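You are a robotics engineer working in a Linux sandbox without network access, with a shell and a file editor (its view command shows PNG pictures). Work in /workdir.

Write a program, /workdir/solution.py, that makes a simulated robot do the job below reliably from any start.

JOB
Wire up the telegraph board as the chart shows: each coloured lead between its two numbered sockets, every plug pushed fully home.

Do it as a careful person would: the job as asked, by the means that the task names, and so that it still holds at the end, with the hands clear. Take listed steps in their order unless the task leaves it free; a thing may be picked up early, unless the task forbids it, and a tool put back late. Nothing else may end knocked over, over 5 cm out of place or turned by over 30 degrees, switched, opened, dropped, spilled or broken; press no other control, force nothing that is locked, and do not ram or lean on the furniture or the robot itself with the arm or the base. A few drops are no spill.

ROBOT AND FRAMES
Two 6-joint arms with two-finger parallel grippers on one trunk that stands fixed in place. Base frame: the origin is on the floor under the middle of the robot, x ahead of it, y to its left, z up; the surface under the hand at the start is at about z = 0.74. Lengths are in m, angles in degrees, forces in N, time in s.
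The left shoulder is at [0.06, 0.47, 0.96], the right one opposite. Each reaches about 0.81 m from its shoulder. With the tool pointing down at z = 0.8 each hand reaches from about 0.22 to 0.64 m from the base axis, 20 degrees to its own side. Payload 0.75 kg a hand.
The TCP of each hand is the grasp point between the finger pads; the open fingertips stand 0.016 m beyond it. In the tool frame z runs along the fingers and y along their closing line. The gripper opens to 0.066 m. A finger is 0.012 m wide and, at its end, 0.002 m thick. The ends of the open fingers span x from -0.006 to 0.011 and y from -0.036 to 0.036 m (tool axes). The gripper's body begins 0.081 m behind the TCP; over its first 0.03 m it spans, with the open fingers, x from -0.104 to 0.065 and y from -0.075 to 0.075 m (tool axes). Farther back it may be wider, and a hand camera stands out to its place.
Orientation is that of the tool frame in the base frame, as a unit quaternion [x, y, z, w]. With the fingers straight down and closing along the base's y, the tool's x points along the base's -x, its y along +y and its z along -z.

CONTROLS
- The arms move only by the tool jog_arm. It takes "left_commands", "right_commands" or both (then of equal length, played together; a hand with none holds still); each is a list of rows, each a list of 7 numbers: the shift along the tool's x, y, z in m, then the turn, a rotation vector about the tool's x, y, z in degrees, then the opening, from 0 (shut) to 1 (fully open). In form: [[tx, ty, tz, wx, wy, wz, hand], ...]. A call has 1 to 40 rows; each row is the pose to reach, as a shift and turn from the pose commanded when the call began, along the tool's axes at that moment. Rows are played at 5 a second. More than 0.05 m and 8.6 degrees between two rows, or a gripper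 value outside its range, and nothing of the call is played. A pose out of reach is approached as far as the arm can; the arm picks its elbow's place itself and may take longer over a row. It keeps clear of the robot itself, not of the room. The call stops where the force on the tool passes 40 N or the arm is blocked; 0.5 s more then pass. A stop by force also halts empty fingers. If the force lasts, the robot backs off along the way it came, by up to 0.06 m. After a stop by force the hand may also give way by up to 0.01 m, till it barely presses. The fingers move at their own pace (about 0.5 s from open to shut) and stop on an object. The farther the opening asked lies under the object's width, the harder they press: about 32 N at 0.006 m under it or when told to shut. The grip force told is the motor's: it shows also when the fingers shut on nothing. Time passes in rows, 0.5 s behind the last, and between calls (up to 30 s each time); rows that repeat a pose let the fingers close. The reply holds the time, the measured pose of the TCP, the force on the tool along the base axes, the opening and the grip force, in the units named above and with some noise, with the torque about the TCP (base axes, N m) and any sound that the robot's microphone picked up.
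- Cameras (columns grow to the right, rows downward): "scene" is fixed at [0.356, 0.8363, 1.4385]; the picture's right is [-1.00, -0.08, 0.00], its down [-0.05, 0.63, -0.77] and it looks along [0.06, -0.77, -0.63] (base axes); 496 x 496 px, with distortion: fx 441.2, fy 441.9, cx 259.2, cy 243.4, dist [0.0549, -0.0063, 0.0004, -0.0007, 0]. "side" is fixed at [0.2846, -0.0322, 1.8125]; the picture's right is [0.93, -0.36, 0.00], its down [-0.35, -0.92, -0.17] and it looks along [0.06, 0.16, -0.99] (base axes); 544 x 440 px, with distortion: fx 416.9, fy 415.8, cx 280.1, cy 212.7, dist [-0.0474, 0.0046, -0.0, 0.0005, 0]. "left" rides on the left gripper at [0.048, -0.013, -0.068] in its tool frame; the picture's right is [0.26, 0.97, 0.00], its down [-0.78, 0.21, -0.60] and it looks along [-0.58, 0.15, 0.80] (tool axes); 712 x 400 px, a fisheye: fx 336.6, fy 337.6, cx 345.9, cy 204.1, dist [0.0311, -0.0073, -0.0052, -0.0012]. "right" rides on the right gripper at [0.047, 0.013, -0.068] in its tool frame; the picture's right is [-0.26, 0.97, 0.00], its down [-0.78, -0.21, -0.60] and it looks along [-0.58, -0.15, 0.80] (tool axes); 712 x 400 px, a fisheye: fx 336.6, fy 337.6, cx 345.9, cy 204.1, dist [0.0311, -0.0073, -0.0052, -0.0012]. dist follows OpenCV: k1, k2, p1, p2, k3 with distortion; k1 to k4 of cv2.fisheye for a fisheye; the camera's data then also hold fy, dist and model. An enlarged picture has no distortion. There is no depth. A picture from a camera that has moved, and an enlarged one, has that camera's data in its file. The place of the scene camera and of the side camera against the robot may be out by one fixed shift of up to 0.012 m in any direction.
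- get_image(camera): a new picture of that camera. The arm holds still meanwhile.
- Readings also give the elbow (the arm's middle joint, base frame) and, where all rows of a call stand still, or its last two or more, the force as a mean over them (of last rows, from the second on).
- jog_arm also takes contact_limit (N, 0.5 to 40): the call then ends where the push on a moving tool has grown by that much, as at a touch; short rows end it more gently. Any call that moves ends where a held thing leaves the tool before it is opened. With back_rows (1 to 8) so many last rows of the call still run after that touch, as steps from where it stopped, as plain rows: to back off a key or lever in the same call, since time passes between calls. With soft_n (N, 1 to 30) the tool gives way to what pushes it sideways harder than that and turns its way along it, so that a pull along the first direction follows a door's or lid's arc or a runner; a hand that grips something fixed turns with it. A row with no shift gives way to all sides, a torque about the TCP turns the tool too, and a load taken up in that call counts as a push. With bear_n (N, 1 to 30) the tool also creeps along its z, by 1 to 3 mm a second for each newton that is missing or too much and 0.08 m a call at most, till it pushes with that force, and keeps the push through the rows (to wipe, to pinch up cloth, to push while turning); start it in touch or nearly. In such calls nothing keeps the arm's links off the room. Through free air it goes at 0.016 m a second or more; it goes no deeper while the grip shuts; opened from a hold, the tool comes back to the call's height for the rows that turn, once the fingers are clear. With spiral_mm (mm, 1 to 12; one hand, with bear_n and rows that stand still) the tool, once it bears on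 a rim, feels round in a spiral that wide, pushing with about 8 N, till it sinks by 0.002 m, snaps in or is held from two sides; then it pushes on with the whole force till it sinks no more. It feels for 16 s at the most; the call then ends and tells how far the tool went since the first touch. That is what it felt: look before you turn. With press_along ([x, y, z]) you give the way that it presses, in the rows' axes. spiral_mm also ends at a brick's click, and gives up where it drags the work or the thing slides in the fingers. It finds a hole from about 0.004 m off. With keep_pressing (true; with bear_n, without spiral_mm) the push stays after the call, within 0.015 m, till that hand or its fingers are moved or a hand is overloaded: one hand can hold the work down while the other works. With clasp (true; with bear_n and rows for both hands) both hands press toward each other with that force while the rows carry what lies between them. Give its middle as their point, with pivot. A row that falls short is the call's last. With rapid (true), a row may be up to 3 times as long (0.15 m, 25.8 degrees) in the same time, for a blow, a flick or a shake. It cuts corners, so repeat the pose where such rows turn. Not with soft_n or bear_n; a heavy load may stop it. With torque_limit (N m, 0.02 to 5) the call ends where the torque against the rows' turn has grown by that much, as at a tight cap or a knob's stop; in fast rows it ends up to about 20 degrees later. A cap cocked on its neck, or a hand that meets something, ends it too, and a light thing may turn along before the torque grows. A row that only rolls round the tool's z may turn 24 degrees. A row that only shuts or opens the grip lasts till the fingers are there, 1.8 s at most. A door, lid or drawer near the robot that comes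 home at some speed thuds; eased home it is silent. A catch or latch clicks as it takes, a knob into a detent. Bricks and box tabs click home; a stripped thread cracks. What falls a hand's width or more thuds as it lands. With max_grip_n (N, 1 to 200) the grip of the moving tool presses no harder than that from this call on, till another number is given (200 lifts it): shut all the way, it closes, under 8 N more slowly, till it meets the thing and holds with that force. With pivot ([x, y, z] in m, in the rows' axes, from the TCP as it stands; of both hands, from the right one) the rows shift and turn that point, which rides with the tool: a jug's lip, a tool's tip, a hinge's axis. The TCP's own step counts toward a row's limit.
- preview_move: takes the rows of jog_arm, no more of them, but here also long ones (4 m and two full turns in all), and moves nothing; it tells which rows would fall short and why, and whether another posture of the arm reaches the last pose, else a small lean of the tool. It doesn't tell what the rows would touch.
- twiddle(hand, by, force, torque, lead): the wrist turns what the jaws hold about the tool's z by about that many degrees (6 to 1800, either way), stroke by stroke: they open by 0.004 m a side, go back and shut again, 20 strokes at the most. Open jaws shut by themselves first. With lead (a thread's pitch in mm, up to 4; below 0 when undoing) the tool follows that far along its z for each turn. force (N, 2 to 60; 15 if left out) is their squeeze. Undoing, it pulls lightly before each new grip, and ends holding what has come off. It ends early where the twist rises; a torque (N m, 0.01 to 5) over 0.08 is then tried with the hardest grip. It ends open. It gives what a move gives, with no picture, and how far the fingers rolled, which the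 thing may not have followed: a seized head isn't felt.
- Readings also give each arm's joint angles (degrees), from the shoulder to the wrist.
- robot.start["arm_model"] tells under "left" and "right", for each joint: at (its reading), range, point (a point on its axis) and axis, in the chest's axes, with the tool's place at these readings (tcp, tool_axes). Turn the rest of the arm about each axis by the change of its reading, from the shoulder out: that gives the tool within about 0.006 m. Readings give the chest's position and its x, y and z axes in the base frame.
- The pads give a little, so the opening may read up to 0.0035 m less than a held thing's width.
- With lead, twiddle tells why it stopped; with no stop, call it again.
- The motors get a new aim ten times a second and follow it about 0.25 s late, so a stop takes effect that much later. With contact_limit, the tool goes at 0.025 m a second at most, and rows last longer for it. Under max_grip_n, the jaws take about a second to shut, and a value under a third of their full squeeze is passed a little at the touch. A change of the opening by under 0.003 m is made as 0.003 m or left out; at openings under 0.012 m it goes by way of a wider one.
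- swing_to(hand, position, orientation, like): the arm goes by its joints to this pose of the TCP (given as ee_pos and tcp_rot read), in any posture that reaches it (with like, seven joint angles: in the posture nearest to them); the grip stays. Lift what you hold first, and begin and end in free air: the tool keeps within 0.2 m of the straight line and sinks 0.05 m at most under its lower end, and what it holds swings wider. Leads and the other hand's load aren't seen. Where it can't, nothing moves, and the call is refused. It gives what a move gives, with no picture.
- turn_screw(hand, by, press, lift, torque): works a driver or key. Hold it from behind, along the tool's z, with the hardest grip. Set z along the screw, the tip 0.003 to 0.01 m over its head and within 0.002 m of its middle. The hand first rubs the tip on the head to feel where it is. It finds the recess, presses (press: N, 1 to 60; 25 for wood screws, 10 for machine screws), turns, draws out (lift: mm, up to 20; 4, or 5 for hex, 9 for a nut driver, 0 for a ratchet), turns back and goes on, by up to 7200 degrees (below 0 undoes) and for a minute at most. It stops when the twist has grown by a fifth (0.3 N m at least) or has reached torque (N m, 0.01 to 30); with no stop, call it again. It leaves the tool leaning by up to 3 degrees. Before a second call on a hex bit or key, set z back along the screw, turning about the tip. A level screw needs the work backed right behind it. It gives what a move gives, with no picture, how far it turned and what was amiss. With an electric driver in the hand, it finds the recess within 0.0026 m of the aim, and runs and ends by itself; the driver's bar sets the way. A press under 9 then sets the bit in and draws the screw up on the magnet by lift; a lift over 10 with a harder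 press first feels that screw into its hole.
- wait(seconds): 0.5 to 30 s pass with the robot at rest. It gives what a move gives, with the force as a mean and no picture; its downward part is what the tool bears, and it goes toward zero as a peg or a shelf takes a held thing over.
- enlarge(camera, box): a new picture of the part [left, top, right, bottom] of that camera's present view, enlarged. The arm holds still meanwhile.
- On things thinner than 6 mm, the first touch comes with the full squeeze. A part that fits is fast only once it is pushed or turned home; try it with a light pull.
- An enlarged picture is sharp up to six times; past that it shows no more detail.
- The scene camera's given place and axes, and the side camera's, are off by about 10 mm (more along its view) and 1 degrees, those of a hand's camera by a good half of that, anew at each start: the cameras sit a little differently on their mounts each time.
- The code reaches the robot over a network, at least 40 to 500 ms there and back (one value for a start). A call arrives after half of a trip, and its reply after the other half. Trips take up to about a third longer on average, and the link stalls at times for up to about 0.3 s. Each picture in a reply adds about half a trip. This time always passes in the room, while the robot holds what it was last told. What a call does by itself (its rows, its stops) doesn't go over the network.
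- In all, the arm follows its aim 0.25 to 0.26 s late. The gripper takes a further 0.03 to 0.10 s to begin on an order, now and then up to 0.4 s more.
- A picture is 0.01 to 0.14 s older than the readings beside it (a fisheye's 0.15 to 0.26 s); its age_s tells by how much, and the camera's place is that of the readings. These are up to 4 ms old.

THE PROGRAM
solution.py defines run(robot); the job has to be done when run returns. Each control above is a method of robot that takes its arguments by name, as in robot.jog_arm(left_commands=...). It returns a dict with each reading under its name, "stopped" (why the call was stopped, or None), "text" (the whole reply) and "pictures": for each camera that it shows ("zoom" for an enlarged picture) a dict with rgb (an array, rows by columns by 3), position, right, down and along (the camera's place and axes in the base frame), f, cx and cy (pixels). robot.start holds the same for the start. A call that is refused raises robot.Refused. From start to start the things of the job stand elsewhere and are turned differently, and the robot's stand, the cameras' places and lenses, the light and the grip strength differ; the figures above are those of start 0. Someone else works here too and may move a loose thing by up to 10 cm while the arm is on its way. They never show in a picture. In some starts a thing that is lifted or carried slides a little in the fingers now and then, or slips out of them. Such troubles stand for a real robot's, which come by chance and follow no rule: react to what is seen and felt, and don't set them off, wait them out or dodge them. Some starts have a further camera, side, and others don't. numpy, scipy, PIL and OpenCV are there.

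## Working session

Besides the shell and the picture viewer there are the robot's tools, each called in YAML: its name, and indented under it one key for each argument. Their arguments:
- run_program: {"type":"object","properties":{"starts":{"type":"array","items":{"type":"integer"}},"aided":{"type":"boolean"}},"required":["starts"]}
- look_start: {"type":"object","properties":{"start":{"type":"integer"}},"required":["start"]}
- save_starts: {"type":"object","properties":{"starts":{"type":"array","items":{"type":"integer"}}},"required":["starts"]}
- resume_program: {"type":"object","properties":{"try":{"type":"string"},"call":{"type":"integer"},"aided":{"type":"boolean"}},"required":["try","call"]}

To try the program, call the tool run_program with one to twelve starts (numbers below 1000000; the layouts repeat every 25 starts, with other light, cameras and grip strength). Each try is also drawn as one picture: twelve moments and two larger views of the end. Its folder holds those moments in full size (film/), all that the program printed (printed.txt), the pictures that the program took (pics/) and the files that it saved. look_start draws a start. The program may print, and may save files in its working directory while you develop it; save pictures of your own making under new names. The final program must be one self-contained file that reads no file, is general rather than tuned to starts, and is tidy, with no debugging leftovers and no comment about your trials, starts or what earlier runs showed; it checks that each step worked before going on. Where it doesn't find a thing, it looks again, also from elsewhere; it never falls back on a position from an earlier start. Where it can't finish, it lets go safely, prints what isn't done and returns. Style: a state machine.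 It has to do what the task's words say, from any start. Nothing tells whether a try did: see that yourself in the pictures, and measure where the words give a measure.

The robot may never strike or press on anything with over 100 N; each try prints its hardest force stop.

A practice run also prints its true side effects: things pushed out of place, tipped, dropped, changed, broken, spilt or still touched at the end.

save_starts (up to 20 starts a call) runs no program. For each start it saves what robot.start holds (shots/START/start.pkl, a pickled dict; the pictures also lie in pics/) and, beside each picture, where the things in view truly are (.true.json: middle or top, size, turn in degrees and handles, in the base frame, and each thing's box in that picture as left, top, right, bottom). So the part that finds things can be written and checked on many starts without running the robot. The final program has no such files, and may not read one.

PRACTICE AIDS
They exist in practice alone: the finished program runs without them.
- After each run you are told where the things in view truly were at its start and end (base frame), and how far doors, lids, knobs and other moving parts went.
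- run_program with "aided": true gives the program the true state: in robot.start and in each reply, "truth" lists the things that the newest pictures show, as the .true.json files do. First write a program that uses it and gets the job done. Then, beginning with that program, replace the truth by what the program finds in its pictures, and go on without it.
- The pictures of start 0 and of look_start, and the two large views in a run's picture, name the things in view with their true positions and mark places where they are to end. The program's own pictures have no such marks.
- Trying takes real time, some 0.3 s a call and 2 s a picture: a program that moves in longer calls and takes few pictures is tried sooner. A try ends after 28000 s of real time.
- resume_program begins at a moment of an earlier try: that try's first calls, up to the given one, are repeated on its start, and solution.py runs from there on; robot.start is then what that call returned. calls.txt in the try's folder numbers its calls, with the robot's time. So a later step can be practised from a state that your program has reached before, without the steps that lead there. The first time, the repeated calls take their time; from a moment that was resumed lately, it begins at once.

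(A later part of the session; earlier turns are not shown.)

```bash
cd /workdir; ls; cat mk.sh; wc -l src/*; cat src/a_core.py src/b_arm.py
```

```text
base.py
data.py
dbg.py
e1.py
e2.py
e3.py
e4.py
kin0.py
mk.sh
mont.py
old
pics
plot.py
runs
sheet.py
shots
solution.py
src
st.py
start0
t1.py
t10.py
t11.py
t12.py
t13.py
t14.py
t15.py
t16.py
t17.py
t18.py
t19.py
t2.py
t20.py
t21.py
t22.py
t23.py
t24.py
t3.py
t4.py
t5.py
t6.py
t7.py
t8.py
t9.py
tr.py
v
vis0.py
cd /workdir; (cat src/[a-w]_*.py; echo; echo "_DEV = dict($1)"; cat src/z_dev.py) > solution.py; python3 -c "import ast;ast.parse(open('solution.py').read())"
  210 src/a_core.py
  199 src/b_arm.py
  183 src/c_board.py
  201 src/d_plug.py
   45 src/e_chart.py
  140 src/f_plan.py
  393 src/g_job.py
   54 src/x_exp.py
   27 src/y_dev.py
  103 src/z_dev.py
 1555 total
"""Wire up the telegraph board as its chart shows.

Both arms first calibrate themselves on the board's sockets. The chart is then read, and the
plugs are found, picked up, measured in the fingers and pushed home one by one. A plug that only
the other arm can reach is first laid down between the two. Every step is checked in a picture.

Lengths are in metres; angles are in degrees, except joint angles, which are in radians.
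"""
import itertools
from collections import Counter, namedtuple

import cv2
import numpy as np
from scipy import ndimage
from scipy.optimize import least_squares
from scipy.spatial import ConvexHull
from scipy.spatial.transform import Rotation

HANDS = ("left", "right")
UP = np.array([0.0, 0.0, 1.0])
TABLE_Z = 0.74


class Trouble(Exception):
    """A step did not work out; the state machine decides what follows."""


# ---------------------------------------------------------------- geometry

def unit(v):
    v = np.asarray(v, float)
    return v / np.linalg.norm(v, axis=-1, keepdims=True)


def capped(v, length):
    return v * min(1.0, length / (np.linalg.norm(v) + 1e-12))


def ramp(value, low, high):
    """0 up to low, 1 from high on."""
    return np.clip((value - low) / (high - low), 0, 1)


def peak_offset(before, peak, after):
    """Where the top of the parabola through three neighbouring values lies."""
    return np.clip(0.5 * (before - after) / (before - 2 * peak + after - 1e-9), -0.5, 0.5)


def spin(vector):
    """Rotation matrix of a rotation vector in radians."""
    return cv2.Rodrigues(np.asarray(vector, float))[0]


def spin_of(matrix):
    return Rotation.from_matrix(matrix).as_rotvec()


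def about(axis, degrees):
    return spin(unit(axis) * np.radians(degrees))


def level(heading):
    """Horizontal unit vector with this heading."""
    return np.array([np.cos(np.radians(heading)), np.sin(np.radians(heading)), 0.0])


def heading_of(v):
    return np.degrees(np.arctan2(v[1], v[0]))


def angle_between(a, b):
    return np.degrees(np.arccos(np.clip(unit(a) @ unit(b), -1, 1)))


def turn_about(axis, a, b):
    """The turn about an axis, in radians, that takes a to b's side of it."""
    a, b = a - axis * (axis @ a), b - axis * (axis @ b)
    return np.arctan2(axis @ np.cross(a, b), a @ b)


def attitude(heading, tilt, lean=0.0):
    """Tool axes: fingers down, tipped forward by tilt, tipped to the left by lean, then turned."""
    down = np.diag([-1.0, 1.0, -1.0])
    return about(UP, heading) @ about([1, 0, 0], lean) @ about([0, 1, 0], -tilt) @ down


class Pose:
    """A rigid frame: origin p and axes R (as columns)."""

    def __init__(self, p, R):
        self.p, self.R = np.array(p, float), np.array(R, float)

    def __matmul__(self, other):
        return Pose(self.p + self.R @ other.p, self.R @ other.R)

    def inverse(self):
        return Pose(-self.R.T @ self.p, self.R.T)

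    def outward(self, points):
        return np.asarray(points) @ self.R.T + self.p

    def inward(self, points):
        return (np.asarray(points) - self.p) @ self.R

    def shifted(self, shift):
        return Pose(self.p + shift, self.R)

    def toward(self, other, part):
        return Pose(self.p + part * (other.p - self.p),
                    self.R @ spin(part * spin_of(self.R.T @ other.R)))


# ---------------------------------------------------------------- the gripper's shape

# A finger in the tool's axes, with y counted outward from the face of its pad.
FULL_OPENING = 0.066
FINGER_MIDDLE, FINGER_END = 0.0037, 0.0158
FINGERTIP = np.array([(x, y, FINGER_END) for x in (-0.0016, 0.009) for y in (0, 0.002)])
FINGER_ROOT = np.array([(-0.0239, 0.0057, -0.0542), (-0.0239, 0.027, -0.0542),
                        (0.0207, 0.0057, -0.0434), (0.0207, 0.0248, -0.0434)])
KNUCKLE = np.array([(0.0172 + 0.0099 * np.cos(a), y, -0.0494 + 0.0099 * np.sin(a))
                    for a in np.radians(range(0, 360, 30)) for y in (0.0054, 0.0268)])
CARRIAGE = np.array(list(itertools.product((-0.0239, 0.0114), (0.0057, 0.04), (-0.051, -0.074))))
FINGER_PARTS = (np.vstack([FINGERTIP, FINGER_ROOT]), KNUCKLE, CARRIAGE)
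FINGER_EDGES = np.vstack([np.linspace(a, b, count + 2)[1:-1] for a, b, count in (
    ((-0.01386, 0.003, -0.0242), (-0.0016, 0, FINGER_END), 12),
    ((-0.0016, 0, FINGER_END), (0.00905, 0, FINGER_END), 6),
    ((0.00822, 0.0019, FINGER_END), (0.01482, 0.0134, -0.0142), 12))])
FINGER_HULL = np.vstack([*np.linspace(FINGERTIP, FINGER_ROOT, 7), KNUCKLE[::3], CARRIAGE])
BODY_HULL = np.array([*itertools.product((-0.104, -0.08, -0.06), (-0.025, 0.025), (-0.081, -0.12)),
                      *itertools.product((-0.035, 0, 0.035), (-0.075, 0.075), (-0.081, -0.11)),
                      *itertools.product((0.04, 0.07), (-0.035, 0.035), (-0.055, -0.1))])


def both_fingers(points, width):
    moved = points + [0, width / 2, 0]
    return np.vstack([moved, moved * [1, -1, 1]])


# ---------------------------------------------------------------- pictures

class Lens:
    """Projection of a fisheye picture or of an enlarged, undistorted one."""

    def __init__(self, data):
        self.k = np.array(data["dist"]) if data.get("model") == "fisheye" else None
        self.focal = np.array([data["f"], data.get("fy", data["f"])])
        self.centre = np.array([data["cx"], data["cy"]]) - (0 if self.k is None else 0.5)
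        self.size = np.array(data["rgb"].shape[1::-1])

    def project(self, points):
        if self.k is None:
            scale = 1 / np.maximum(points[..., 2], 1e-4)
        else:
            r = np.hypot(points[..., 0], points[..., 1]) + 1e-12
            angle = np.minimum(np.arctan2(r, points[..., 2]), 1.35)
            scale = angle * np.polyval([*self.k[::-1], 1], angle * angle) / r
        return points[..., :2] * scale[..., None] * self.focal + self.centre

    def shows(self, pixels, margin=2):
        inside = np.all((pixels >= margin) & (pixels <= self.size - 1 - margin), axis=-1)
        if self.k is not None:
            inside &= np.linalg.norm((pixels - self.centre) / self.focal, axis=-1) < 1.06
        return inside


def camera_pose(data):
    u, _, vt = np.linalg.svd(np.stack([data["right"], data["down"], data["along"]], 1))
    return Pose(data["position"], u @ vt)


class View:
    """A hand camera's picture, with the arm's state when it was taken."""

    def __init__(self, arm, data):
        self.arm, self.lens, self.rgb = arm, Lens(data), data["rgb"].astype(np.float32)
        self.q = arm.solve(camera_pose(data) @ arm.nominal_mount.inverse(), arm.q)
        self.width = arm.width
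        self.update()

    def update(self):
        """Take over the arm's present calibration."""
        self.tool = self.arm.forward(self.q + self.arm.offsets)
        self.camera = self.tool @ self.arm.mount

    def project(self, points):
        return self.lens.project(self.camera.inward(points))

    def sample(self, pixels):
        """Colours at a two-dimensional array of pixels."""
        pixels = pixels.astype(np.float32)
        return cv2.remap(self.rgb, pixels[..., 0], pixels[..., 1], cv2.INTER_LINEAR,
                         borderMode=cv2.BORDER_REPLICATE)

    def behind(self, corners, points, margin):
        """Whether a convex body covers these points, to within an angle in radians."""
        planes = ConvexHull(np.vstack([self.camera.p, corners]) - self.camera.p).equations
        normals = planes[np.abs(planes[:, 3]) < 1e-9, :3]
        return (unit(points - self.camera.p) @ normals.T < margin).all(-1)

    def shows(self, points, margin=0.01):
        """Whether these points are in the picture and not behind a finger."""
        seen = self.lens.shows(self.project(points), 4)
        y = self.tool.inward(points)[..., 1]
        for side in (-1, 1):
            across_pad = (side * self.arm.mount.p[1] > self.width / 2) | (side * y > self.width / 2 + 0.0015)
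            for part in FINGER_PARTS:
                corners = self.tool.outward((part + [0, self.width / 2, 0]) * [1, side, 1])
                seen &= ~(across_pad & self.behind(corners, points, margin))
        return seen


# ---------------------------------------------------------------- arms

class Link:
    """The connection to the robot, with the newest value of each reading."""

    def __init__(self, robot):
        self.robot, self.readings = robot, dict(robot.start)

    def call(self, name, **arguments):
        try:
            reply = getattr(self.robot, name)(**arguments)
        except self.robot.Refused as refusal:
            raise Trouble(f"{name} was refused: {refusal}")
        self.readings.update(reply)
        return reply


class Arm:
    """One arm. Poses are true ones: the readings corrected by the calibrated joint offsets."""

    JOINTS = [0, 1, 3, 4, 5, 6]
    SLACK = np.radians([0.1, 0.6, 0.4, 0, 0, 0])  # half of each large joint's dead band

    def __init__(self, link, hand):
        self.link, self.hand = link, hand
        self.side = 1.0 if hand == "left" else -1.0
        start = link.robot.start
        model = start["arm_model"][hand]
        chest = Pose(start["chest position"], np.transpose(start["chest axes"]))
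        self.axes = unit(np.array(model["axis"])[self.JOINTS]) @ chest.R.T
        self.points = chest.outward(np.array(model["point"])[self.JOINTS])
        self.rest = np.radians(model["at"])[self.JOINTS]
        self.limits = np.radians(model["range"])[self.JOINTS]
        u, _, vt = np.linalg.svd(np.transpose(model["tool_axes"]))
        self.rest_tool = chest @ Pose(model["tcp"], u @ vt)
        picture = start["pictures"][hand]
        self.nominal_mount = self.rest_tool.inverse() @ camera_pose(picture)
        self.lens = Lens(picture)
        self.grey = np.full(3, 140.0)  # the table's colour as this arm's camera shows it
        self.mount = self.nominal_mount
        self.offsets = np.zeros(6)
        self.q = self.rest.copy()
        self.lead = np.zeros(6)  # how far each joint's command is ahead of the joint
        self.opening = min(1.0, self.width / FULL_OPENING)

    # kinematics

    def chain(self, q):
        """The tool's pose, and each joint's axis and a point on it."""
        frame, axes, points = Pose(np.zeros(3), np.eye(3)), [], []
        for axis, point, turn in zip(self.axes, self.points, q - self.rest):
            axes.append(frame.R @ axis)
            points.append(frame.outward(point))
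            R = spin(axis * turn)
            frame = frame @ Pose(point - R @ point, R)
        return frame @ self.rest_tool, np.array(axes), np.array(points)

    def forward(self, q):
        return self.chain(q)[0]

    def jacobian(self, q):
        tool, axes, points = self.chain(q)
        return tool, np.vstack([np.cross(axes, tool.p - points).T, axes.T])

    def solve(self, pose, q):
        """Joint angles for a pose, from a nearby posture on."""
        for _ in range(40):
            tool, J = self.jacobian(q)
            miss = np.r_[pose.p - tool.p, spin_of(pose.R @ tool.R.T)]
            if np.abs(miss).max() < 1e-6:
                break
            step = np.linalg.solve(J.T @ J + 1e-6 * np.eye(6), J.T @ miss)
            q = q + step * min(1.0, 0.3 / np.abs(step).max())
        return q

    def posture(self, pose):
        """Joint angles for a pose, elbow up and wrist bent down, and the reach left to spare."""
        shoulder, elbow, wrist = self.points[[1, 2, 4]]
        upper, fore = np.linalg.norm(elbow - shoulder), np.linalg.norm(wrist - elbow)

        def triangle(centre):
            v = centre - shoulder
            d = np.linalg.norm(v)
            bend, lift = np.arccos(np.clip([(d * d - upper ** 2 - fore ** 2) / (2 * upper * fore),
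                                            (d * d + upper ** 2 - fore ** 2) / (2 * upper * d)], -1, 1))
            return v, bend, lift + np.arcsin(v[2] / d)

        v0, bend0, lift0 = triangle(wrist)
        v, bend, lift = triangle(pose.outward(self.rest_tool.inward(wrist)))
        turns = [turn_about(self.axes[0], v0, v), lift0 - lift, bend - bend0]
        R = spin(self.axes[0] * turns[0]) @ spin(self.axes[1] * turns[1]) @ spin(self.axes[2] * turns[2])
        z0, z = self.rest_tool.R[:, 2], R.T @ pose.R[:, 2]
        turns += [turn_about(self.axes[3], z0, z),
                  np.radians(angle_between(wrist - elbow, z) - angle_between(wrist - elbow, z0))]
        R = R @ spin(self.axes[3] * turns[3]) @ spin(self.axes[4] * turns[4])
        turns.append(turn_about(self.axes[5], self.rest_tool.R[:, 0], R.T @ pose.R[:, 0]))
        distance = np.linalg.norm(v)
        return (self.rest + turns + np.pi) % (2 * np.pi) - np.pi, min(upper + fore - distance, distance - 0.2)

    def ease(self, pose):
        """How well the arm can take a pose: 1 with room on all sides, 0 at a limit, below 0 not at all."""
        q, spare = self.posture(pose)
        q = q - self.offsets
        room = np.degrees(np.minimum(q - self.limits[:, 0], self.limits[:, 1] - q)).min()
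        return min(1.0, (spare - 0.008) / 0.04, (room - 6) / 10, (np.degrees(q[4]) - 10) / 12,
                   (115 - abs(np.degrees(q[3]))) / 20)

    # readings

    def reading(self, name):
        return self.link.readings[f"{self.hand}_{name}"]

    @property
    def width(self):
        return self.reading("width")

    @property
    def pose(self):
        return self.forward(self.q + self.offsets)

    def read_joints(self):
        read = Pose(self.reading("ee_pos"), Rotation.from_quat(self.reading("tcp_rot")).as_matrix())
        self.q = self.solve(read, np.radians(self.reading("joint angles"))[self.JOINTS])

    def look(self):
        return View(self, self.link.call("get_image", camera=self.hand)["pictures"][self.hand])

    def look_closely(self, point, span):
        """An enlarged picture of about span metres around a point."""
        seen = (self.pose @ self.mount).inward(point)
        half = np.clip(0.5 * span / np.linalg.norm(seen) * self.lens.focal[0], 50, 190)
        middle = np.clip(self.lens.project(seen), half, self.lens.size - half)
        box = [int(v) for v in np.r_[middle - half, middle + half]]
        return View(self, self.link.call("enlarge", camera=self.hand, box=box)["pictures"]["zoom"])

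    # motion

    def play(self, commands, pause=0):
        """Command these joint angles one after the other. Raises Trouble if the arm is stopped."""
        before, start = self.q, self.forward(self.q + self.lead)
        path = [self.forward(q) for q in commands]
        path += path[-1:] * pause
        while path:
            part, path = path[:40], path[40:]
            rows = [[*map(float, start.inward(pose.p)),
                     *map(float, np.degrees(spin_of(start.R.T @ pose.R))), self.opening] for pose in part]
            reply = self.link.call("jog_arm", **{f"{self.hand}_commands": rows})
            self.read_joints()
            if reply["stopped"] or "out of reach" in reply["text"]:
                self.lead = np.zeros(6)
                raise Trouble(f"the {self.hand} arm did not get there: {reply['stopped'] or 'out of reach'}")
            start = part[-1]
        self.lead = commands[-1] - self.q
        return reply

    def move(self, *poses, step=0.035, pause=0):
        """Go through these poses in free air, on straight lines where the wrist allows it."""
        q, here, commands = self.q + self.offsets, self.pose, []
        for pose in poses:
            if self.ease(pose) < -0.1:
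                raise Trouble(f"a pose is out of the {self.hand} arm's reach")
            goal = self.posture(pose)[0]
            count = int(max(np.linalg.norm(pose.p - here.p) / step, np.degrees(np.abs(goal - q).max()) / 9,
                            np.degrees(np.linalg.norm(spin_of(here.R.T @ pose.R))) / 6)) + 1
            parts = np.arange(1, count + 1) / count
            path = [self.posture(here.toward(pose, part))[0] for part in parts]
            if (np.abs(np.diff([q] + path, axis=0)).max() > np.radians(16)
                    or min(p[4] for p in path) < np.radians(8)):
                parts = np.arange(1, 2 * count + 1) / (2 * count)
                path = [self.posture(Pose(here.toward(pose, part).p, self.forward(q + part * (goal - q)).R))[0]
                        for part in parts]
            for point in path:
                way = np.sign(point - q) * (np.abs(point - q) > np.radians(0.1))
                commands.append(point - self.offsets + np.where(way == 0, self.lead, way * self.SLACK))
                q = point
            here = pose
        self.play(commands, pause)
        self.lead = np.clip(self.lead, -self.SLACK, self.SLACK)

    def shift(self, way):
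        """Shift the commanded pose without turning it; returns what the robot heard meanwhile."""
        command = self.forward(self.q + self.lead)
        way = self.forward(self.q).R @ self.pose.R.T @ way
        return self.play([self.solve(command.shifted(way), self.q + self.lead)]).get("heard") or ""

    def creep(self, point, goal, way, step):
        """One step along a way, steering a point that rides with the tool onto the line to a goal."""
        miss = goal - self.pose.outward(point)
        return self.shift(step * way + 0.6 * capped(miss - way * (way @ miss), 0.003))

    def relax(self):
        """Stop pressing on whatever the hand touches."""
        self.play([self.q + np.clip(self.lead, -self.SLACK, self.SLACK)])

    def set_fingers(self, width):
        self.opening = width / FULL_OPENING
        self.play([self.q + self.lead], pause=2)
```

```bash
cd /workdir; cat src/g_job.py src/z_dev.py
```

```text
# ---------------------------------------------------------------- the job

LEAD_ORDER = ("white", "red", "green", "yellow", "blue")
MOST_SETBACKS = 10


class Job:
    """The state machine. Each state is a method that returns the next state, or None at the end."""

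    def __init__(self, robot):
        self.link = Link(robot)
        self.arms = [Arm(self.link, hand) for hand in HANDS]
        self.board = Board(self.arms)
        self.table = Table(self.board)
        self.planner = Planner(self.board, self.table)
        self.arm = None  # the arm at work; the other one is parked
        self.wiring = []  # each socket's colour
        self.seated = {}  # for each socket whose plug is home: the arm and pose to look at it with
        self.colour = self.plan = self.held = None
        self.setbacks = Counter()
        self.inspections = 0

    def run(self):
        state = self.calibrate
        while state:
            try:
                state = state()
            except Trouble as trouble:
                print(f"{state.__name__}: {trouble}")
                self.setbacks[self.colour] += 1
                if state == self.finish:
                    break
                state = self.finish if self.setbacks[self.colour] > MOST_SETBACKS + 3 else self.recover
        self.report()

    # states

    def calibrate(self):
        """Find the board, and fit each arm and its camera to views of the sockets and the fingers."""
        for arm in self.arms:
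            if arm in self.board.finger_maps:
                continue
            self.use(arm)
            arm.opening = 1.0
            views = [self.first_sight(arm)]
            for depth, y, z, heading, tilt, lean in (
                    (0.17, 0.10, 0.90, -25, 30, 10), (0.10, 0.06, 0.83, 20, 35, 0), (0.09, 0.18, 0.84, -30, 12, -15),
                    (0.18, 0.22, 0.86, -5, 30, 15), (0.10, 0.30, 0.84, -40, 22, 0), (0.09, 0.27, 0.86, 15, 20, 15),
                    (0.14, 0.15, 0.95, -60, 15, 0), (0.14, 0.12, 0.88, 45, 20, -10), (0.06, 0.17, 0.81, 0, 22, 0)):
                pose = Pose([self.board.face.p[0] - depth, arm.side * (y - 0.03) + 0.03, z],
                            attitude(self.board.heading + arm.side * heading, tilt, arm.side * lean))
                if arm.ease(pose) > 0 and self.board.clearance(pose, FULL_OPENING) > 0.012:
                    arm.move(pose, pause=2)
                    views.append(arm.look())
                    if self.board.note_sockets(views[-1]):
                        self.board.fit()
            self.board.note_fingers(views)
            if self.board.fit() > 2:
                self.board.forget()
                raise Trouble("the views of the board do not agree")
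        return self.study_chart

    def study_chart(self):
        for arm in sorted(self.arms, key=lambda arm: arm is not self.arm):
            for y, sight, distance in itertools.product((0.05, -0.03, 0.12), (0.02, 0.0), (0.5, 0.58)):
                plane = self.board.face @ Pose([0.26, y, 0.12], np.eye(3))
                pose = self.planner.vantage(arm, plane.p, distance, (55, 45, 35), PAD_END + [sight, 0, 0])
                if pose:
                    self.use(arm).opening = 1.0
                    arm.move(pose, pause=2)
                    self.wiring = read_chart(arm.look(), plane)
                    if self.wiring:
                        return self.choose_lead
        raise Trouble("the chart could not be read")

    def choose_lead(self):
        for self.colour in LEAD_ORDER:
            if self.free_sockets() and self.setbacks[self.colour] <= MOST_SETBACKS:
                return self.find_plug
        self.colour = None
        return self.inspect

    def find_plug(self):
        """Look for a loose plug of the lead, where one was seen last and then everywhere, and plan its way."""
        for place in self.search_places():
            plugs = self.look_at(place)
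            if not plugs:
                continue
            self.plan = self.make_plan(plugs)
            if self.plan and self.plan.spot:
                self.look_at(self.plan.spot.outward(PLUG_MIDDLE), self.plan.grip.arm)
                self.plan = self.make_plan(plugs)
            if self.plan:
                return self.pick_up
        raise Trouble(f"no {self.colour} plug was found within reach")

    def pick_up(self):
        grip = self.plan.grip
        arm, plug = self.use(grip.arm), self.plan.plug
        arm.opening = VIEW_WIDTH / FULL_OPENING
        for _ in range(3):
            tool = grasp_pose(grip, plug)
            if self.planner.grip_cost(grip, plug) == np.inf:
                raise Trouble("the plug does not lie as planned")
            arm.move(drawn_back(tool, HOVER + 0.03), drawn_back(tool, HOVER), pause=1)
            middle = plug.outward(PLUG_MIDDLE)
            found = self.table.survey(arm.look_closely(middle, 0.1), middle, 0.06, [self.colour], self.seated)
            if not found[self.colour]:
                raise Trouble("the plug is not under the hand")
            plug = min(found[self.colour], key=lambda other: np.linalg.norm(other.outward(PLUG_MIDDLE) - middle))
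            wanted = grasp_pose(grip, plug)
            if (np.linalg.norm(drawn_back(wanted, HOVER).p - arm.pose.p) < 0.012
                    and angle_between(wanted.R[:, 1], arm.pose.R[:, 1]) < 5):
                break
        else:
            raise Trouble("the hand does not get in line with the plug")
        point, width = self.planner.finger_places(plug)
        arm.opening = width / FULL_OPENING
        self.lower(grasp_pose(grip, plug, point, width))
        self.grasp(plug)
        self.lift()
        return self.lay_down if self.plan.spot else self.insert

    def lay_down(self):
        arm, tool = self.arm, grasp_pose(self.plan.grip, self.plan.spot)
        self.check_hold()
        arm.move(tool.shifted(UP * (CARRY_HEIGHT - PLUG_RADIUS)), drawn_back(tool, 0.03), drawn_back(tool, 0.015))
        self.lower(tool, 0.008)
        self.let_go()
        self.table.last_seen[self.colour].insert(0, self.plan.spot.outward(PLUG_MIDDLE))
        self.setbacks[self.colour] += 0.5
        return self.choose_lead

    def insert(self):
        """Bring the plug before its socket, measure both in one picture and push; if it jams, aim anew."""
        arm, index = self.arm, self.plan.socket
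        socket, lean = self.board.socket(index), self.planner.approach(arm, self.held, index)[1]
        gap = PIN_LENGTH + STANDOFF
        arm.move(socket_pose(socket, self.held, lean, gap + 0.027, CARRY_HEIGHT - SOCKET_HEIGHT))
        for y, z in ((0, 0), (0, 0), (0, 1.5), (0, -1.5), (1.5, 0), (-1.5, 0), (0, 3), (0, -3)):
            for _ in range(3):
                arm.move(*(socket_pose(socket, self.held, lean, gap + more) for more in (0.018, 0)), step=0.012, pause=1)
                socket = self.measure(socket)
                plug = socket.inverse() @ arm.pose @ self.held
                if angle_between(plug.R[:, 0], [1, 0, 0]) < 3 and np.linalg.norm(plug.outward(PIN_TIP)[1:]) < 0.005:
                    break
            if self.push(socket, np.array([0, y, z]) / 1000):
                self.socket = socket
                self.let_go()
                return self.confirm
        raise Trouble(f"the pin does not find socket {index + 1}")

    def confirm(self):
        """Check in a picture that the plug is home; if it stands out, take it again and push on."""
        arm, index = self.arm, self.plan.socket
        for _ in range(3):
            socket, gap = self.gap_at(index, self.socket)
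            if gap < 0.002:
                self.seated[index] = arm, arm.pose, socket
                return self.choose_lead
            if gap > PIN_LENGTH:
                break
            plug, held = socket @ Pose([-gap, 0, 0], np.eye(3)), usual_hold(self.plan.grip.tilt)
            tool = socket_pose(socket, held, self.planner.approach(arm, held, index)[1], gap + 0.004)
            arm.opening = GRASP_WIDTH / FULL_OPENING
            arm.move(drawn_back(tool, HOVER), drawn_back(tool, 0.025))
            self.lower(tool)
            self.grasp(plug)
            self.push(socket, np.zeros(3))
            self.let_go()
        raise Trouble(f"the plug is not home in socket {index + 1}")

    def inspect(self):
        """Look at every plug once more, as the later leads may have pulled at it."""
        self.inspections += 1
        for index, (arm, pose, socket) in sorted(self.seated.items(), key=lambda item: (item[1][0] is not self.arm, item[0])):
            self.use(arm).opening = VIEW_WIDTH / FULL_OPENING
            arm.move(pose.shifted(0.02 * UP), pose, pause=1)
            if self.gap_at(index, socket)[1] > 0.0025 and self.inspections <= 5:
                del self.seated[index]
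                self.colour, self.socket = self.wiring[index], socket
                self.plan = Plan(0, None, Grip(arm, TILTS[1], 0, 0), index, None)
                return self.confirm
        return self.finish

    def recover(self):
        """Get the hand clear, and put down what it still holds."""
        arm = self.arm
        if self.held and arm.width > 0.008:
            arm.relax()
            if (arm.pose @ self.held).p[2] > self.board.table + 0.02:
                arm.move(arm.pose.shifted(-0.02 * self.board.face.R[:, 0]), step=0.01)
            self.lift()
            self.plan = self.planner.relay(arm.pose @ self.held, self.free_sockets(), self.anchor(),
                                           grips=[(0.0, self.plan.grip)]) or self.plan._replace(spot=self.plan.plug)
            return self.lay_down
        if arm:
            self.let_go()
        if len(self.board.finger_maps) < 2 or not self.wiring:
            return self.calibrate if self.setbacks[None] < 3 else self.finish
        return self.choose_lead

    def finish(self):
        if self.held:
            self.let_go()
        self.use(None)

    def report(self):
        if not self.wiring:
            print("Not done: no lead is wired, as the board or the chart was not found.")
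        for index, colour in enumerate(self.wiring or []):
            if index not in self.seated:
                print(f"Not done: socket {index + 1} lacks its {colour} plug.")

    # looking

    def first_sight(self, arm):
        """Look for the row of sockets from afar, from one place after another."""
        for x, z, heading, tilt in ((0.32, 0.97, 0, 32), (0.32, 0.97, 8, 24), (0.30, 1.0, -8, 38),
                                    (0.27, 1.02, 15, 30), (0.27, 1.02, -15, 22), (0.27, 0.94, 0, 42)):
            pose = Pose([x, 0.04 + 0.08 * arm.side, z], attitude(heading, tilt))
            if arm.ease(pose) > 0:
                arm.move(pose, pause=2)
                view = arm.look()
                arm.grey = table_grey(view)
                if self.board.note_sockets(view):
                    self.board.fit()
                    return view
        raise Trouble(f"the {arm.hand} camera does not find the board")

    def free_sockets(self):
        return [index for index, colour in enumerate(self.wiring) if colour == self.colour and index not in self.seated]

    def anchor(self):
        """Where the cord leaves the lead's seated plug, if one is seated."""
        return next((self.board.socket(index).outward(PLUG_TAIL)
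                     for index in self.seated if self.wiring[index] == self.colour), None)

    def search_places(self):
        anchor = self.anchor()
        known = list(self.table.last_seen[self.colour])
        grid = [self.board.face.outward([x, y, PLUG_RADIUS - SOCKET_HEIGHT])
                for x in (-0.1, -0.19) for y in np.arange(-0.42, 0.43, 0.105)]
        if anchor is not None:
            known = [anchor + capped(place - anchor, CORD_LENGTH) for place in known]
            grid = [place for place in grid if np.linalg.norm(place - anchor) < CORD_LENGTH + 0.08]
        start = known[0] if known else self.arm.pose.p
        pending = known + sorted(grid, key=lambda place: np.linalg.norm(place - start) - place[0])
        visited = []
        while pending:
            visited.append(pending.pop(0))
            yield visited[-1]
            pending = [place for place in self.table.last_seen[self.colour] + pending
                       if all(np.linalg.norm(place - other) > 0.04 for other in visited)]

    def look_at(self, place, arm=None):
        """Survey the table around a place; returns the lead's loose plugs there."""
        arm = arm or max(self.arms, key=lambda arm: arm.side * place[1] + 0.1 * (arm is self.arm))
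        pose = self.planner.vantage(arm, place, 0.25)
        if not pose:
            return []
        self.use(arm).opening = 1.0
        arm.move(pose, pause=1)
        colours = {colour for index, colour in enumerate(self.wiring) if index not in self.seated}
        return self.table.survey(arm.look(), place, 0.18, colours, self.seated)[self.colour]

    def make_plan(self, plugs):
        sockets, direct, relays = self.free_sockets(), [], []
        for plug in plugs:
            partner = next((place for place in self.table.last_seen[self.colour] if len(sockets) > 1
                            and np.linalg.norm(place - plug.outward(PLUG_MIDDLE)) > 0.01), None)
            plan = self.planner.direct(plug, sockets, partner)
            if plan:
                direct.append(plan)
            elif not direct:
                relays.append(self.planner.relay(plug, sockets, self.anchor(), partner))
        return cheapest(plan._replace(cost=plan.cost + 2 * self.planner.clutter_cost(plan.plug))
                        for plan in direct or filter(None, relays))

    def measure(self, socket):
        """Measure the plug in the fingers and the socket before it; returns the socket."""
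        arm, expected = self.arm, self.held
        self.check_hold()
        view = arm.look_closely((arm.pose @ expected).outward(0.2 * PIN_TIP), 0.085)

        def between_pads(plug):
            now = view.tool.inverse() @ plug
            shift = now.outward(GRIP_POINT) - expected.outward(GRIP_POINT)
            return [*(shift / [0.002, 0.0003, 0.002]), *(expected.R.T @ now.R[:, 0])[1:] / [0.01, 0.05]]

        plug, agreement = fit_plug(view, view.tool @ expected, self.colour, between_pads)
        if agreement < 0.5:
            raise Trouble("the plug does not sit in the fingers as it should")
        self.held = squeezed(view.tool.inverse() @ plug)
        return fit_ring(view, socket, plug.outward(PLUG_HULL)) or socket

    def gap_at(self, index, socket):
        """Look at a socket. Returns it, and how far its plug is from home: without end if there is none."""
        view = self.arm.look_closely(socket.outward(PLUG_MIDDLE), 0.085)
        socket = fit_ring(view, socket, socket.outward(PLUG_HULL)) or socket

        def in_socket(plug):
            return [*socket.inward(plug.p)[1:] / 0.0001, *(socket.R.T @ plug.R[:, 0])[1:] / 0.03]

        fits = [fit_plug(view, socket @ Pose([-gap, 0, 0], np.eye(3)), self.wiring[index], in_socket)
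                for gap in (0, 0.005, 0.01)]
        plug, agreement = max(fits, key=lambda fit: fit[1])
        return socket, -socket.inward(plug.p)[0] if agreement > 0.45 else np.inf

    # moving

    def use(self, arm):
        """Make an arm the one at work, and park the other."""
        for other in self.arms:
            if other is not arm and self.arm in (other, None):
                here = other.pose
                other.move(here.shifted(UP * max(0.0, 0.86 - here.p[2])),
                           Pose([0.33, other.side * 0.45, 1.0], attitude(0, 0)))
        self.arm = arm
        return arm

    def lower(self, tool, leeway=0.003):
        """Go along the fingers to a pose, in small steps at the end, and stop at a touch."""
        arm, way, goal = self.arm, tool.R[:, 2], tool.outward(PAD_END)
        left, lag = way @ (goal - arm.pose.outward(PAD_END)), 0.0
        for _ in range(10):
            if left < 0.0007 or lag > 0.004:
                break
            step = left - 0.014 if left > 0.02 else min(left, 0.005)
            arm.creep(PAD_END, goal, way, step)
            before, left = left, way @ (goal - arm.pose.outward(PAD_END))
            lag = lag + step - (before - left) if before - left < 0.5 * step else 0.0
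        if lag:
            arm.relax()
        if left > leeway:
            raise Trouble("something is in the fingers' way")

    def grasp(self, plug):
        self.arm.set_fingers(0)
        if not 0.0095 < self.arm.width < 2 * PLUG_RADIUS:
            raise Trouble(f"the fingers shut to {1000 * self.arm.width:.1f} mm, which is not a plug")
        self.held = squeezed(self.arm.pose.inverse() @ plug)

    def check_hold(self):
        if self.arm.width < 0.008:
            raise Trouble("the plug has left the fingers")

    def lift(self):
        """Raise the held plug and take it off the board, without stretching its cord."""
        arm, anchor = self.arm, self.anchor()
        tail = (arm.pose @ self.held).outward(PLUG_TAIL)
        goal = self.board.face.inward(tail)
        goal = self.board.face.outward([min(goal[0], -0.09), goal[1], CARRY_HEIGHT - SOCKET_HEIGHT])
        if anchor is not None:
            goal = anchor + capped(goal - anchor, CORD_LENGTH - 0.04)
        arm.move(arm.pose.shifted(0.3 * (goal - tail) + 0.005 * UP), arm.pose.shifted(goal - tail), step=0.02)
        self.check_hold()

    def push(self, socket, aim):
        """Steer the pin into a socket and push until it snaps or goes no further; False if it jams outside."""
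        arm, way = self.arm, socket.R[:, 0]
        tip, goal = self.held.outward(PIN_TIP), socket.outward(aim)
        lag, waits, inside = 0.0, 0, False
        for _ in range(40):
            now = socket.inward(arm.pose.outward(tip))
            if not inside and now[0] > 0.0045:
                inside, goal = True, arm.pose.outward(tip)
            if lag > (0.028 if inside else 0.008):
                break
            step = 0.003
            if -0.006 < now[0] < -0.0015 and np.linalg.norm(now[1:] - aim[1:]) > 0.0008 and waits < 4:
                step, waits = 0.0007, waits + 1
            heard = arm.creep(tip, goal, way, step)
            lag += step - (socket.inward(arm.pose.outward(tip))[0] - now[0])
            if "snap" in heard:
                arm.creep(tip, goal, way, 0.002)
                inside = True
                break
        arm.relax()
        return inside

    def let_go(self):
        arm = self.arm
        if arm.opening == 0:
            arm.set_fingers(0.026)
        self.held = None
        arm.move(drawn_back(arm.pose, HOVER), step=0.015, pause=1)


def run(robot):
    Job(robot).run()


# ================= development harness (not part of the final program)
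import pickle as _pk, builtins as _b, time as _time, traceback as _tb, os as _os, sys as _sys
_LOG = []; _PICS = {}; _OUT = open("out.txt", "w"); _N = [0]; _SNAP = {}; _J = [None]; _NOTES = {}; _BASE = [0]
np.set_printoptions(precision=1, suppress=True, linewidth=200)
def _say(*a): _b.print(f"[{_N[0]}]", *a, file=_OUT, flush=True)
def print(*a):
    _say('!!', *a); _b.print(f"[{_N[0]}]", *a)
_call = Link.call
def _logged(self, name, **k):
    r = _call(self, name, **k); _N[0] += 1
    _LOG.append((_N[0], name, k, {a: b for a, b in self.readings.items() if a not in ("pictures", "arm_model")}, r.get("heard"), _sys._getframe(2).f_code.co_name))
    if r.get("heard") and r["heard"] != "snap": _say("HEARD", r["heard"])
    for c, p in r["pictures"].items():
        _PICS[_N[0]] = dict({a: b for a, b in p.items() if a != "rgb"}, cam=k.get("camera"), box=k.get("box"))
    return r
Link.call = _logged
def _mm(v): return np.round(1000 * np.asarray(v), 1)
def _pl(p): return f"{_mm(p.outward(PLUG_MIDDLE)).round()} h{heading_of(p.R[:, 0]):.0f}" if p else None
def _hd(h): return f"{_mm(h.outward(GRIP_POINT))[[0, 2]]} p{np.degrees(np.arcsin(h.R[2, 0])):.1f}"
def _freeze(j):
    def A(a): return a and a.hand
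    plan = j.plan and tuple(j.plan._replace(grip=(A(j.plan.grip.arm), *j.plan.grip[1:]), plug=_P(j.plan.plug), spot=_P(j.plan.spot)))
    return dict(values=j.board.values, arm=A(j.arm), wiring=j.wiring, colour=j.colour, plan=plan, held=_P(j.held), socket=_P(getattr(j, 'socket', None)),
                seated={k: (A(a), _P(p), _P(s)) for k, (a, p, s) in j.seated.items()}, setbacks=dict(j.setbacks), last={k: list(v) for k, v in j.table.last_seen.items()},
                arms=[(a.grey, a.lead, a.opening) for a in j.arms], clutter=(j.table.clutter * 255).astype(np.uint8)[::2, ::2], ncal=len(j.board.finger_maps))
def _P(p): return p and (p.p, p.R)
def _thaw(j, d):
    def A(h): return h and j.arms[HANDS.index(h)]
    def P(p): return p and Pose(*p)
    j.board.adopt(d['values']); j.arm = A(d['arm']); j.wiring = d['wiring']; j.colour = d['colour']; j.held = P(d['held']); j.socket = P(d['socket'])
    if d['plan']: c, plug, g, s, spot = d['plan']; j.plan = Plan(c, P(plug), Grip(A(g[0]), *g[1:]), s, P(spot))
    j.seated = {k: (A(a), P(p), P(s)) for k, (a, p, s) in d['seated'].items()}; j.setbacks = Counter(d['setbacks']); j.table.last_seen = d['last']
    for a, (g, l, o) in zip(j.arms, d['arms']): a.grey, a.lead, a.opening = g, l, o
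    j.table.clutter = cv2.resize(d['clutter'], j.table.SIZE[::-1]).astype(np.float32) / 255
    j.board.finger_maps = {a: None for a in j.arms[:d['ncal']]}
def _wrap(owner, name, after=None, before=None):
    f = getattr(owner, name) if not isinstance(owner, dict) else owner[name]
    def g(*a, **k):
        memo = before(*a, **k) if before else None
        r = f(*a, **k)
        if after: after(r, memo, *a, **k)
        return r
    g.__name__ = name
    if isinstance(owner, dict): owner[name] = g
    else: setattr(owner, name, g)
class _Stop(Exception): pass
def _state(name):
    def before(j):
        _SNAP[_N[0]] = name, _freeze(j)
        if _DEV.get('stop') and _DEV['stop'](j, name): raise _Stop()
        if name in ('pick_up', 'lay_down'):
            p = j.plan; g = p.grip
            _say(name, j.colour, g.arm.hand, g[1:], _pl(p.plug), '->', p.socket + 1 if p.spot is None else _pl(p.spot), f'cost {p.cost:.1f}')
        elif name == 'study_chart':
            _say('face', _mm(j.board.face.p), round(j.board.heading, 2), [(_mm(a.mount.p), np.degrees(a.offsets)) for a in j.arms])
        elif name in ('recover', 'inspect', 'finish'): _say(name)
    _wrap(Job, name, None, before)
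for _n in 'calibrate study_chart choose_lead find_plug pick_up lay_down insert confirm inspect recover finish'.split(): _state(_n)
_LAST = {}
def _fitted(r, m, view, guess, colour, prior):
    _LAST.setdefault('fits', []).append(r); _NOTES.setdefault(_N[0], []).append((prior.__name__, colour, _P(guess), _P(r[0]), r[1]))
_wrap(globals(), 'fit_plug', _fitted)
def _ring(r, m, view, socket, cover):
    _LAST['ring'] = r and _mm(socket.inward(r.p)); _NOTES.setdefault(_N[0], []).append(('ring', None, _P(socket), _P(r), 0))
_wrap(globals(), 'fit_ring', _ring)
_wrap(Job, 'measure', lambda r, m, j, s: _say('  measure', _hd(m), '->', _hd(j.held), f"ag {_LAST['fits'][-1][1]:.2f} ring", _LAST['ring'], 'tip', _mm(r.inward((j.arm.pose @ j.held).outward(PIN_TIP)))), lambda j, s: j.held)
_wrap(Job, 'gap_at', lambda r, m, j, i, s: _say('  gap', i + 1, _mm(r[1]), 'ag', [round(float(f[1]), 2) for f in _LAST['fits'][-3:]], 'ring', _LAST['ring']))
_wrap(Job, 'grasp', lambda r, m, j, plug: _say('  grasp w', j.arm.width, j.arm.reading('grasp_force'), 'off', _mm(m.outward(GRIP_POINT)), 'plug dz', _mm(plug.outward(PLUG_MIDDLE)[2] - j.board.table - PLUG_RADIUS), 'open', _mm(_LAST['open'])),
      lambda j, plug: (_LAST.update(open=j.arm.width), j.arm.pose.inverse() @ plug)[1])
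_TR = []
def _creep(r, m, arm, point, goal, way, step): _TR.append((step, arm.pose.outward(point), r, np.array(arm.reading('ft_force')), goal, way))
_wrap(Arm, 'creep', _creep)
def _pushed(r, m, j, socket, aim):
    T = np.array([socket.inward(t[1]) for t in _TR]); sent = m + np.cumsum([t[0] for t in _TR]); lag = sent - T[:, 0]
    k = np.argmin(np.abs(T[:, 0] + 0.0005)); snap = [i for i, t in enumerate(_TR) if 'snap' in t[2]]; i = snap[0] if snap else -1; mid = np.argmin(np.abs(T[:, 0] - 0.008))
    _say('  push', j.plan.socket + 1, 'aim', _mm(aim[1:]), 'IN' if r else 'JAM', 'n', len(T), 'entry', _mm(T[k]), 'lag', _mm(lag[k]), 'mid', _mm(T[mid]), 'SNAP' if snap else 'nosnap', _mm(T[i]), 'lag', _mm(lag[i]), 'F', _TR[-1][3], round(float(np.linalg.norm(_TR[-1][3]))))
    _NOTES.setdefault(_N[0], []).append(('push', T, lag, [t[3] for t in _TR], r))
_wrap(Job, 'push', _pushed, lambda j, socket, aim: (_TR.clear(), socket.inward((j.arm.pose @ j.held).outward(PIN_TIP))[0])[1])
def _lowered(r, m, j, *a):
    if _DEV.get('lower'): _say('  lower', [(float(_mm(t[0])), float(_mm(t[5] @ (t[4] - t[1])))) for t in _TR])
_wrap(Job, 'lower', _lowered, lambda j, *a: _TR.clear())
def run(robot):
    t = _time.process_time(); first = None
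    try:
        if 'arm_model' not in robot.start:
            now = robot.start; src = _DEV['resume']
            old = _pk.load(open(f'/workdir/runs/{src[0]}/log.pkl', 'rb'))
            robot.start = old['start']; j = Job(robot); j.link.readings.update(now)
            name, d = old['snap'][src[1]]; _thaw(j, d); _N[0] = src[1]
            for a in j.arms: a.read_joints()
            j.calibrate = getattr(j, src[2] if len(src) > 2 else name)
            if _DEV.get('prepare'): _DEV['prepare'](j)
        else: j = Job(robot)
        _J[0] = j; j.run()
    except _Stop: pass
    except Exception:
        _say(_tb.format_exc()); _b.print(_tb.format_exc()[-1200:])
    finally:
        _say("cpu", _time.process_time() - t, 'seated', sorted(k + 1 for k in _J[0].seated), 't', _J[0].link.readings['t'])
        st = dict(robot.start); st['pictures'] = {h: dict(st['pictures'][h], rgb=np.zeros(st['pictures'][h]['rgb'].shape[:2], bool)) for h in HANDS}
        _pk.dump(dict(log=_LOG, pics=_PICS, start=st, snap=_SNAP, notes=_NOTES), open("log.pkl", "wb"))
```

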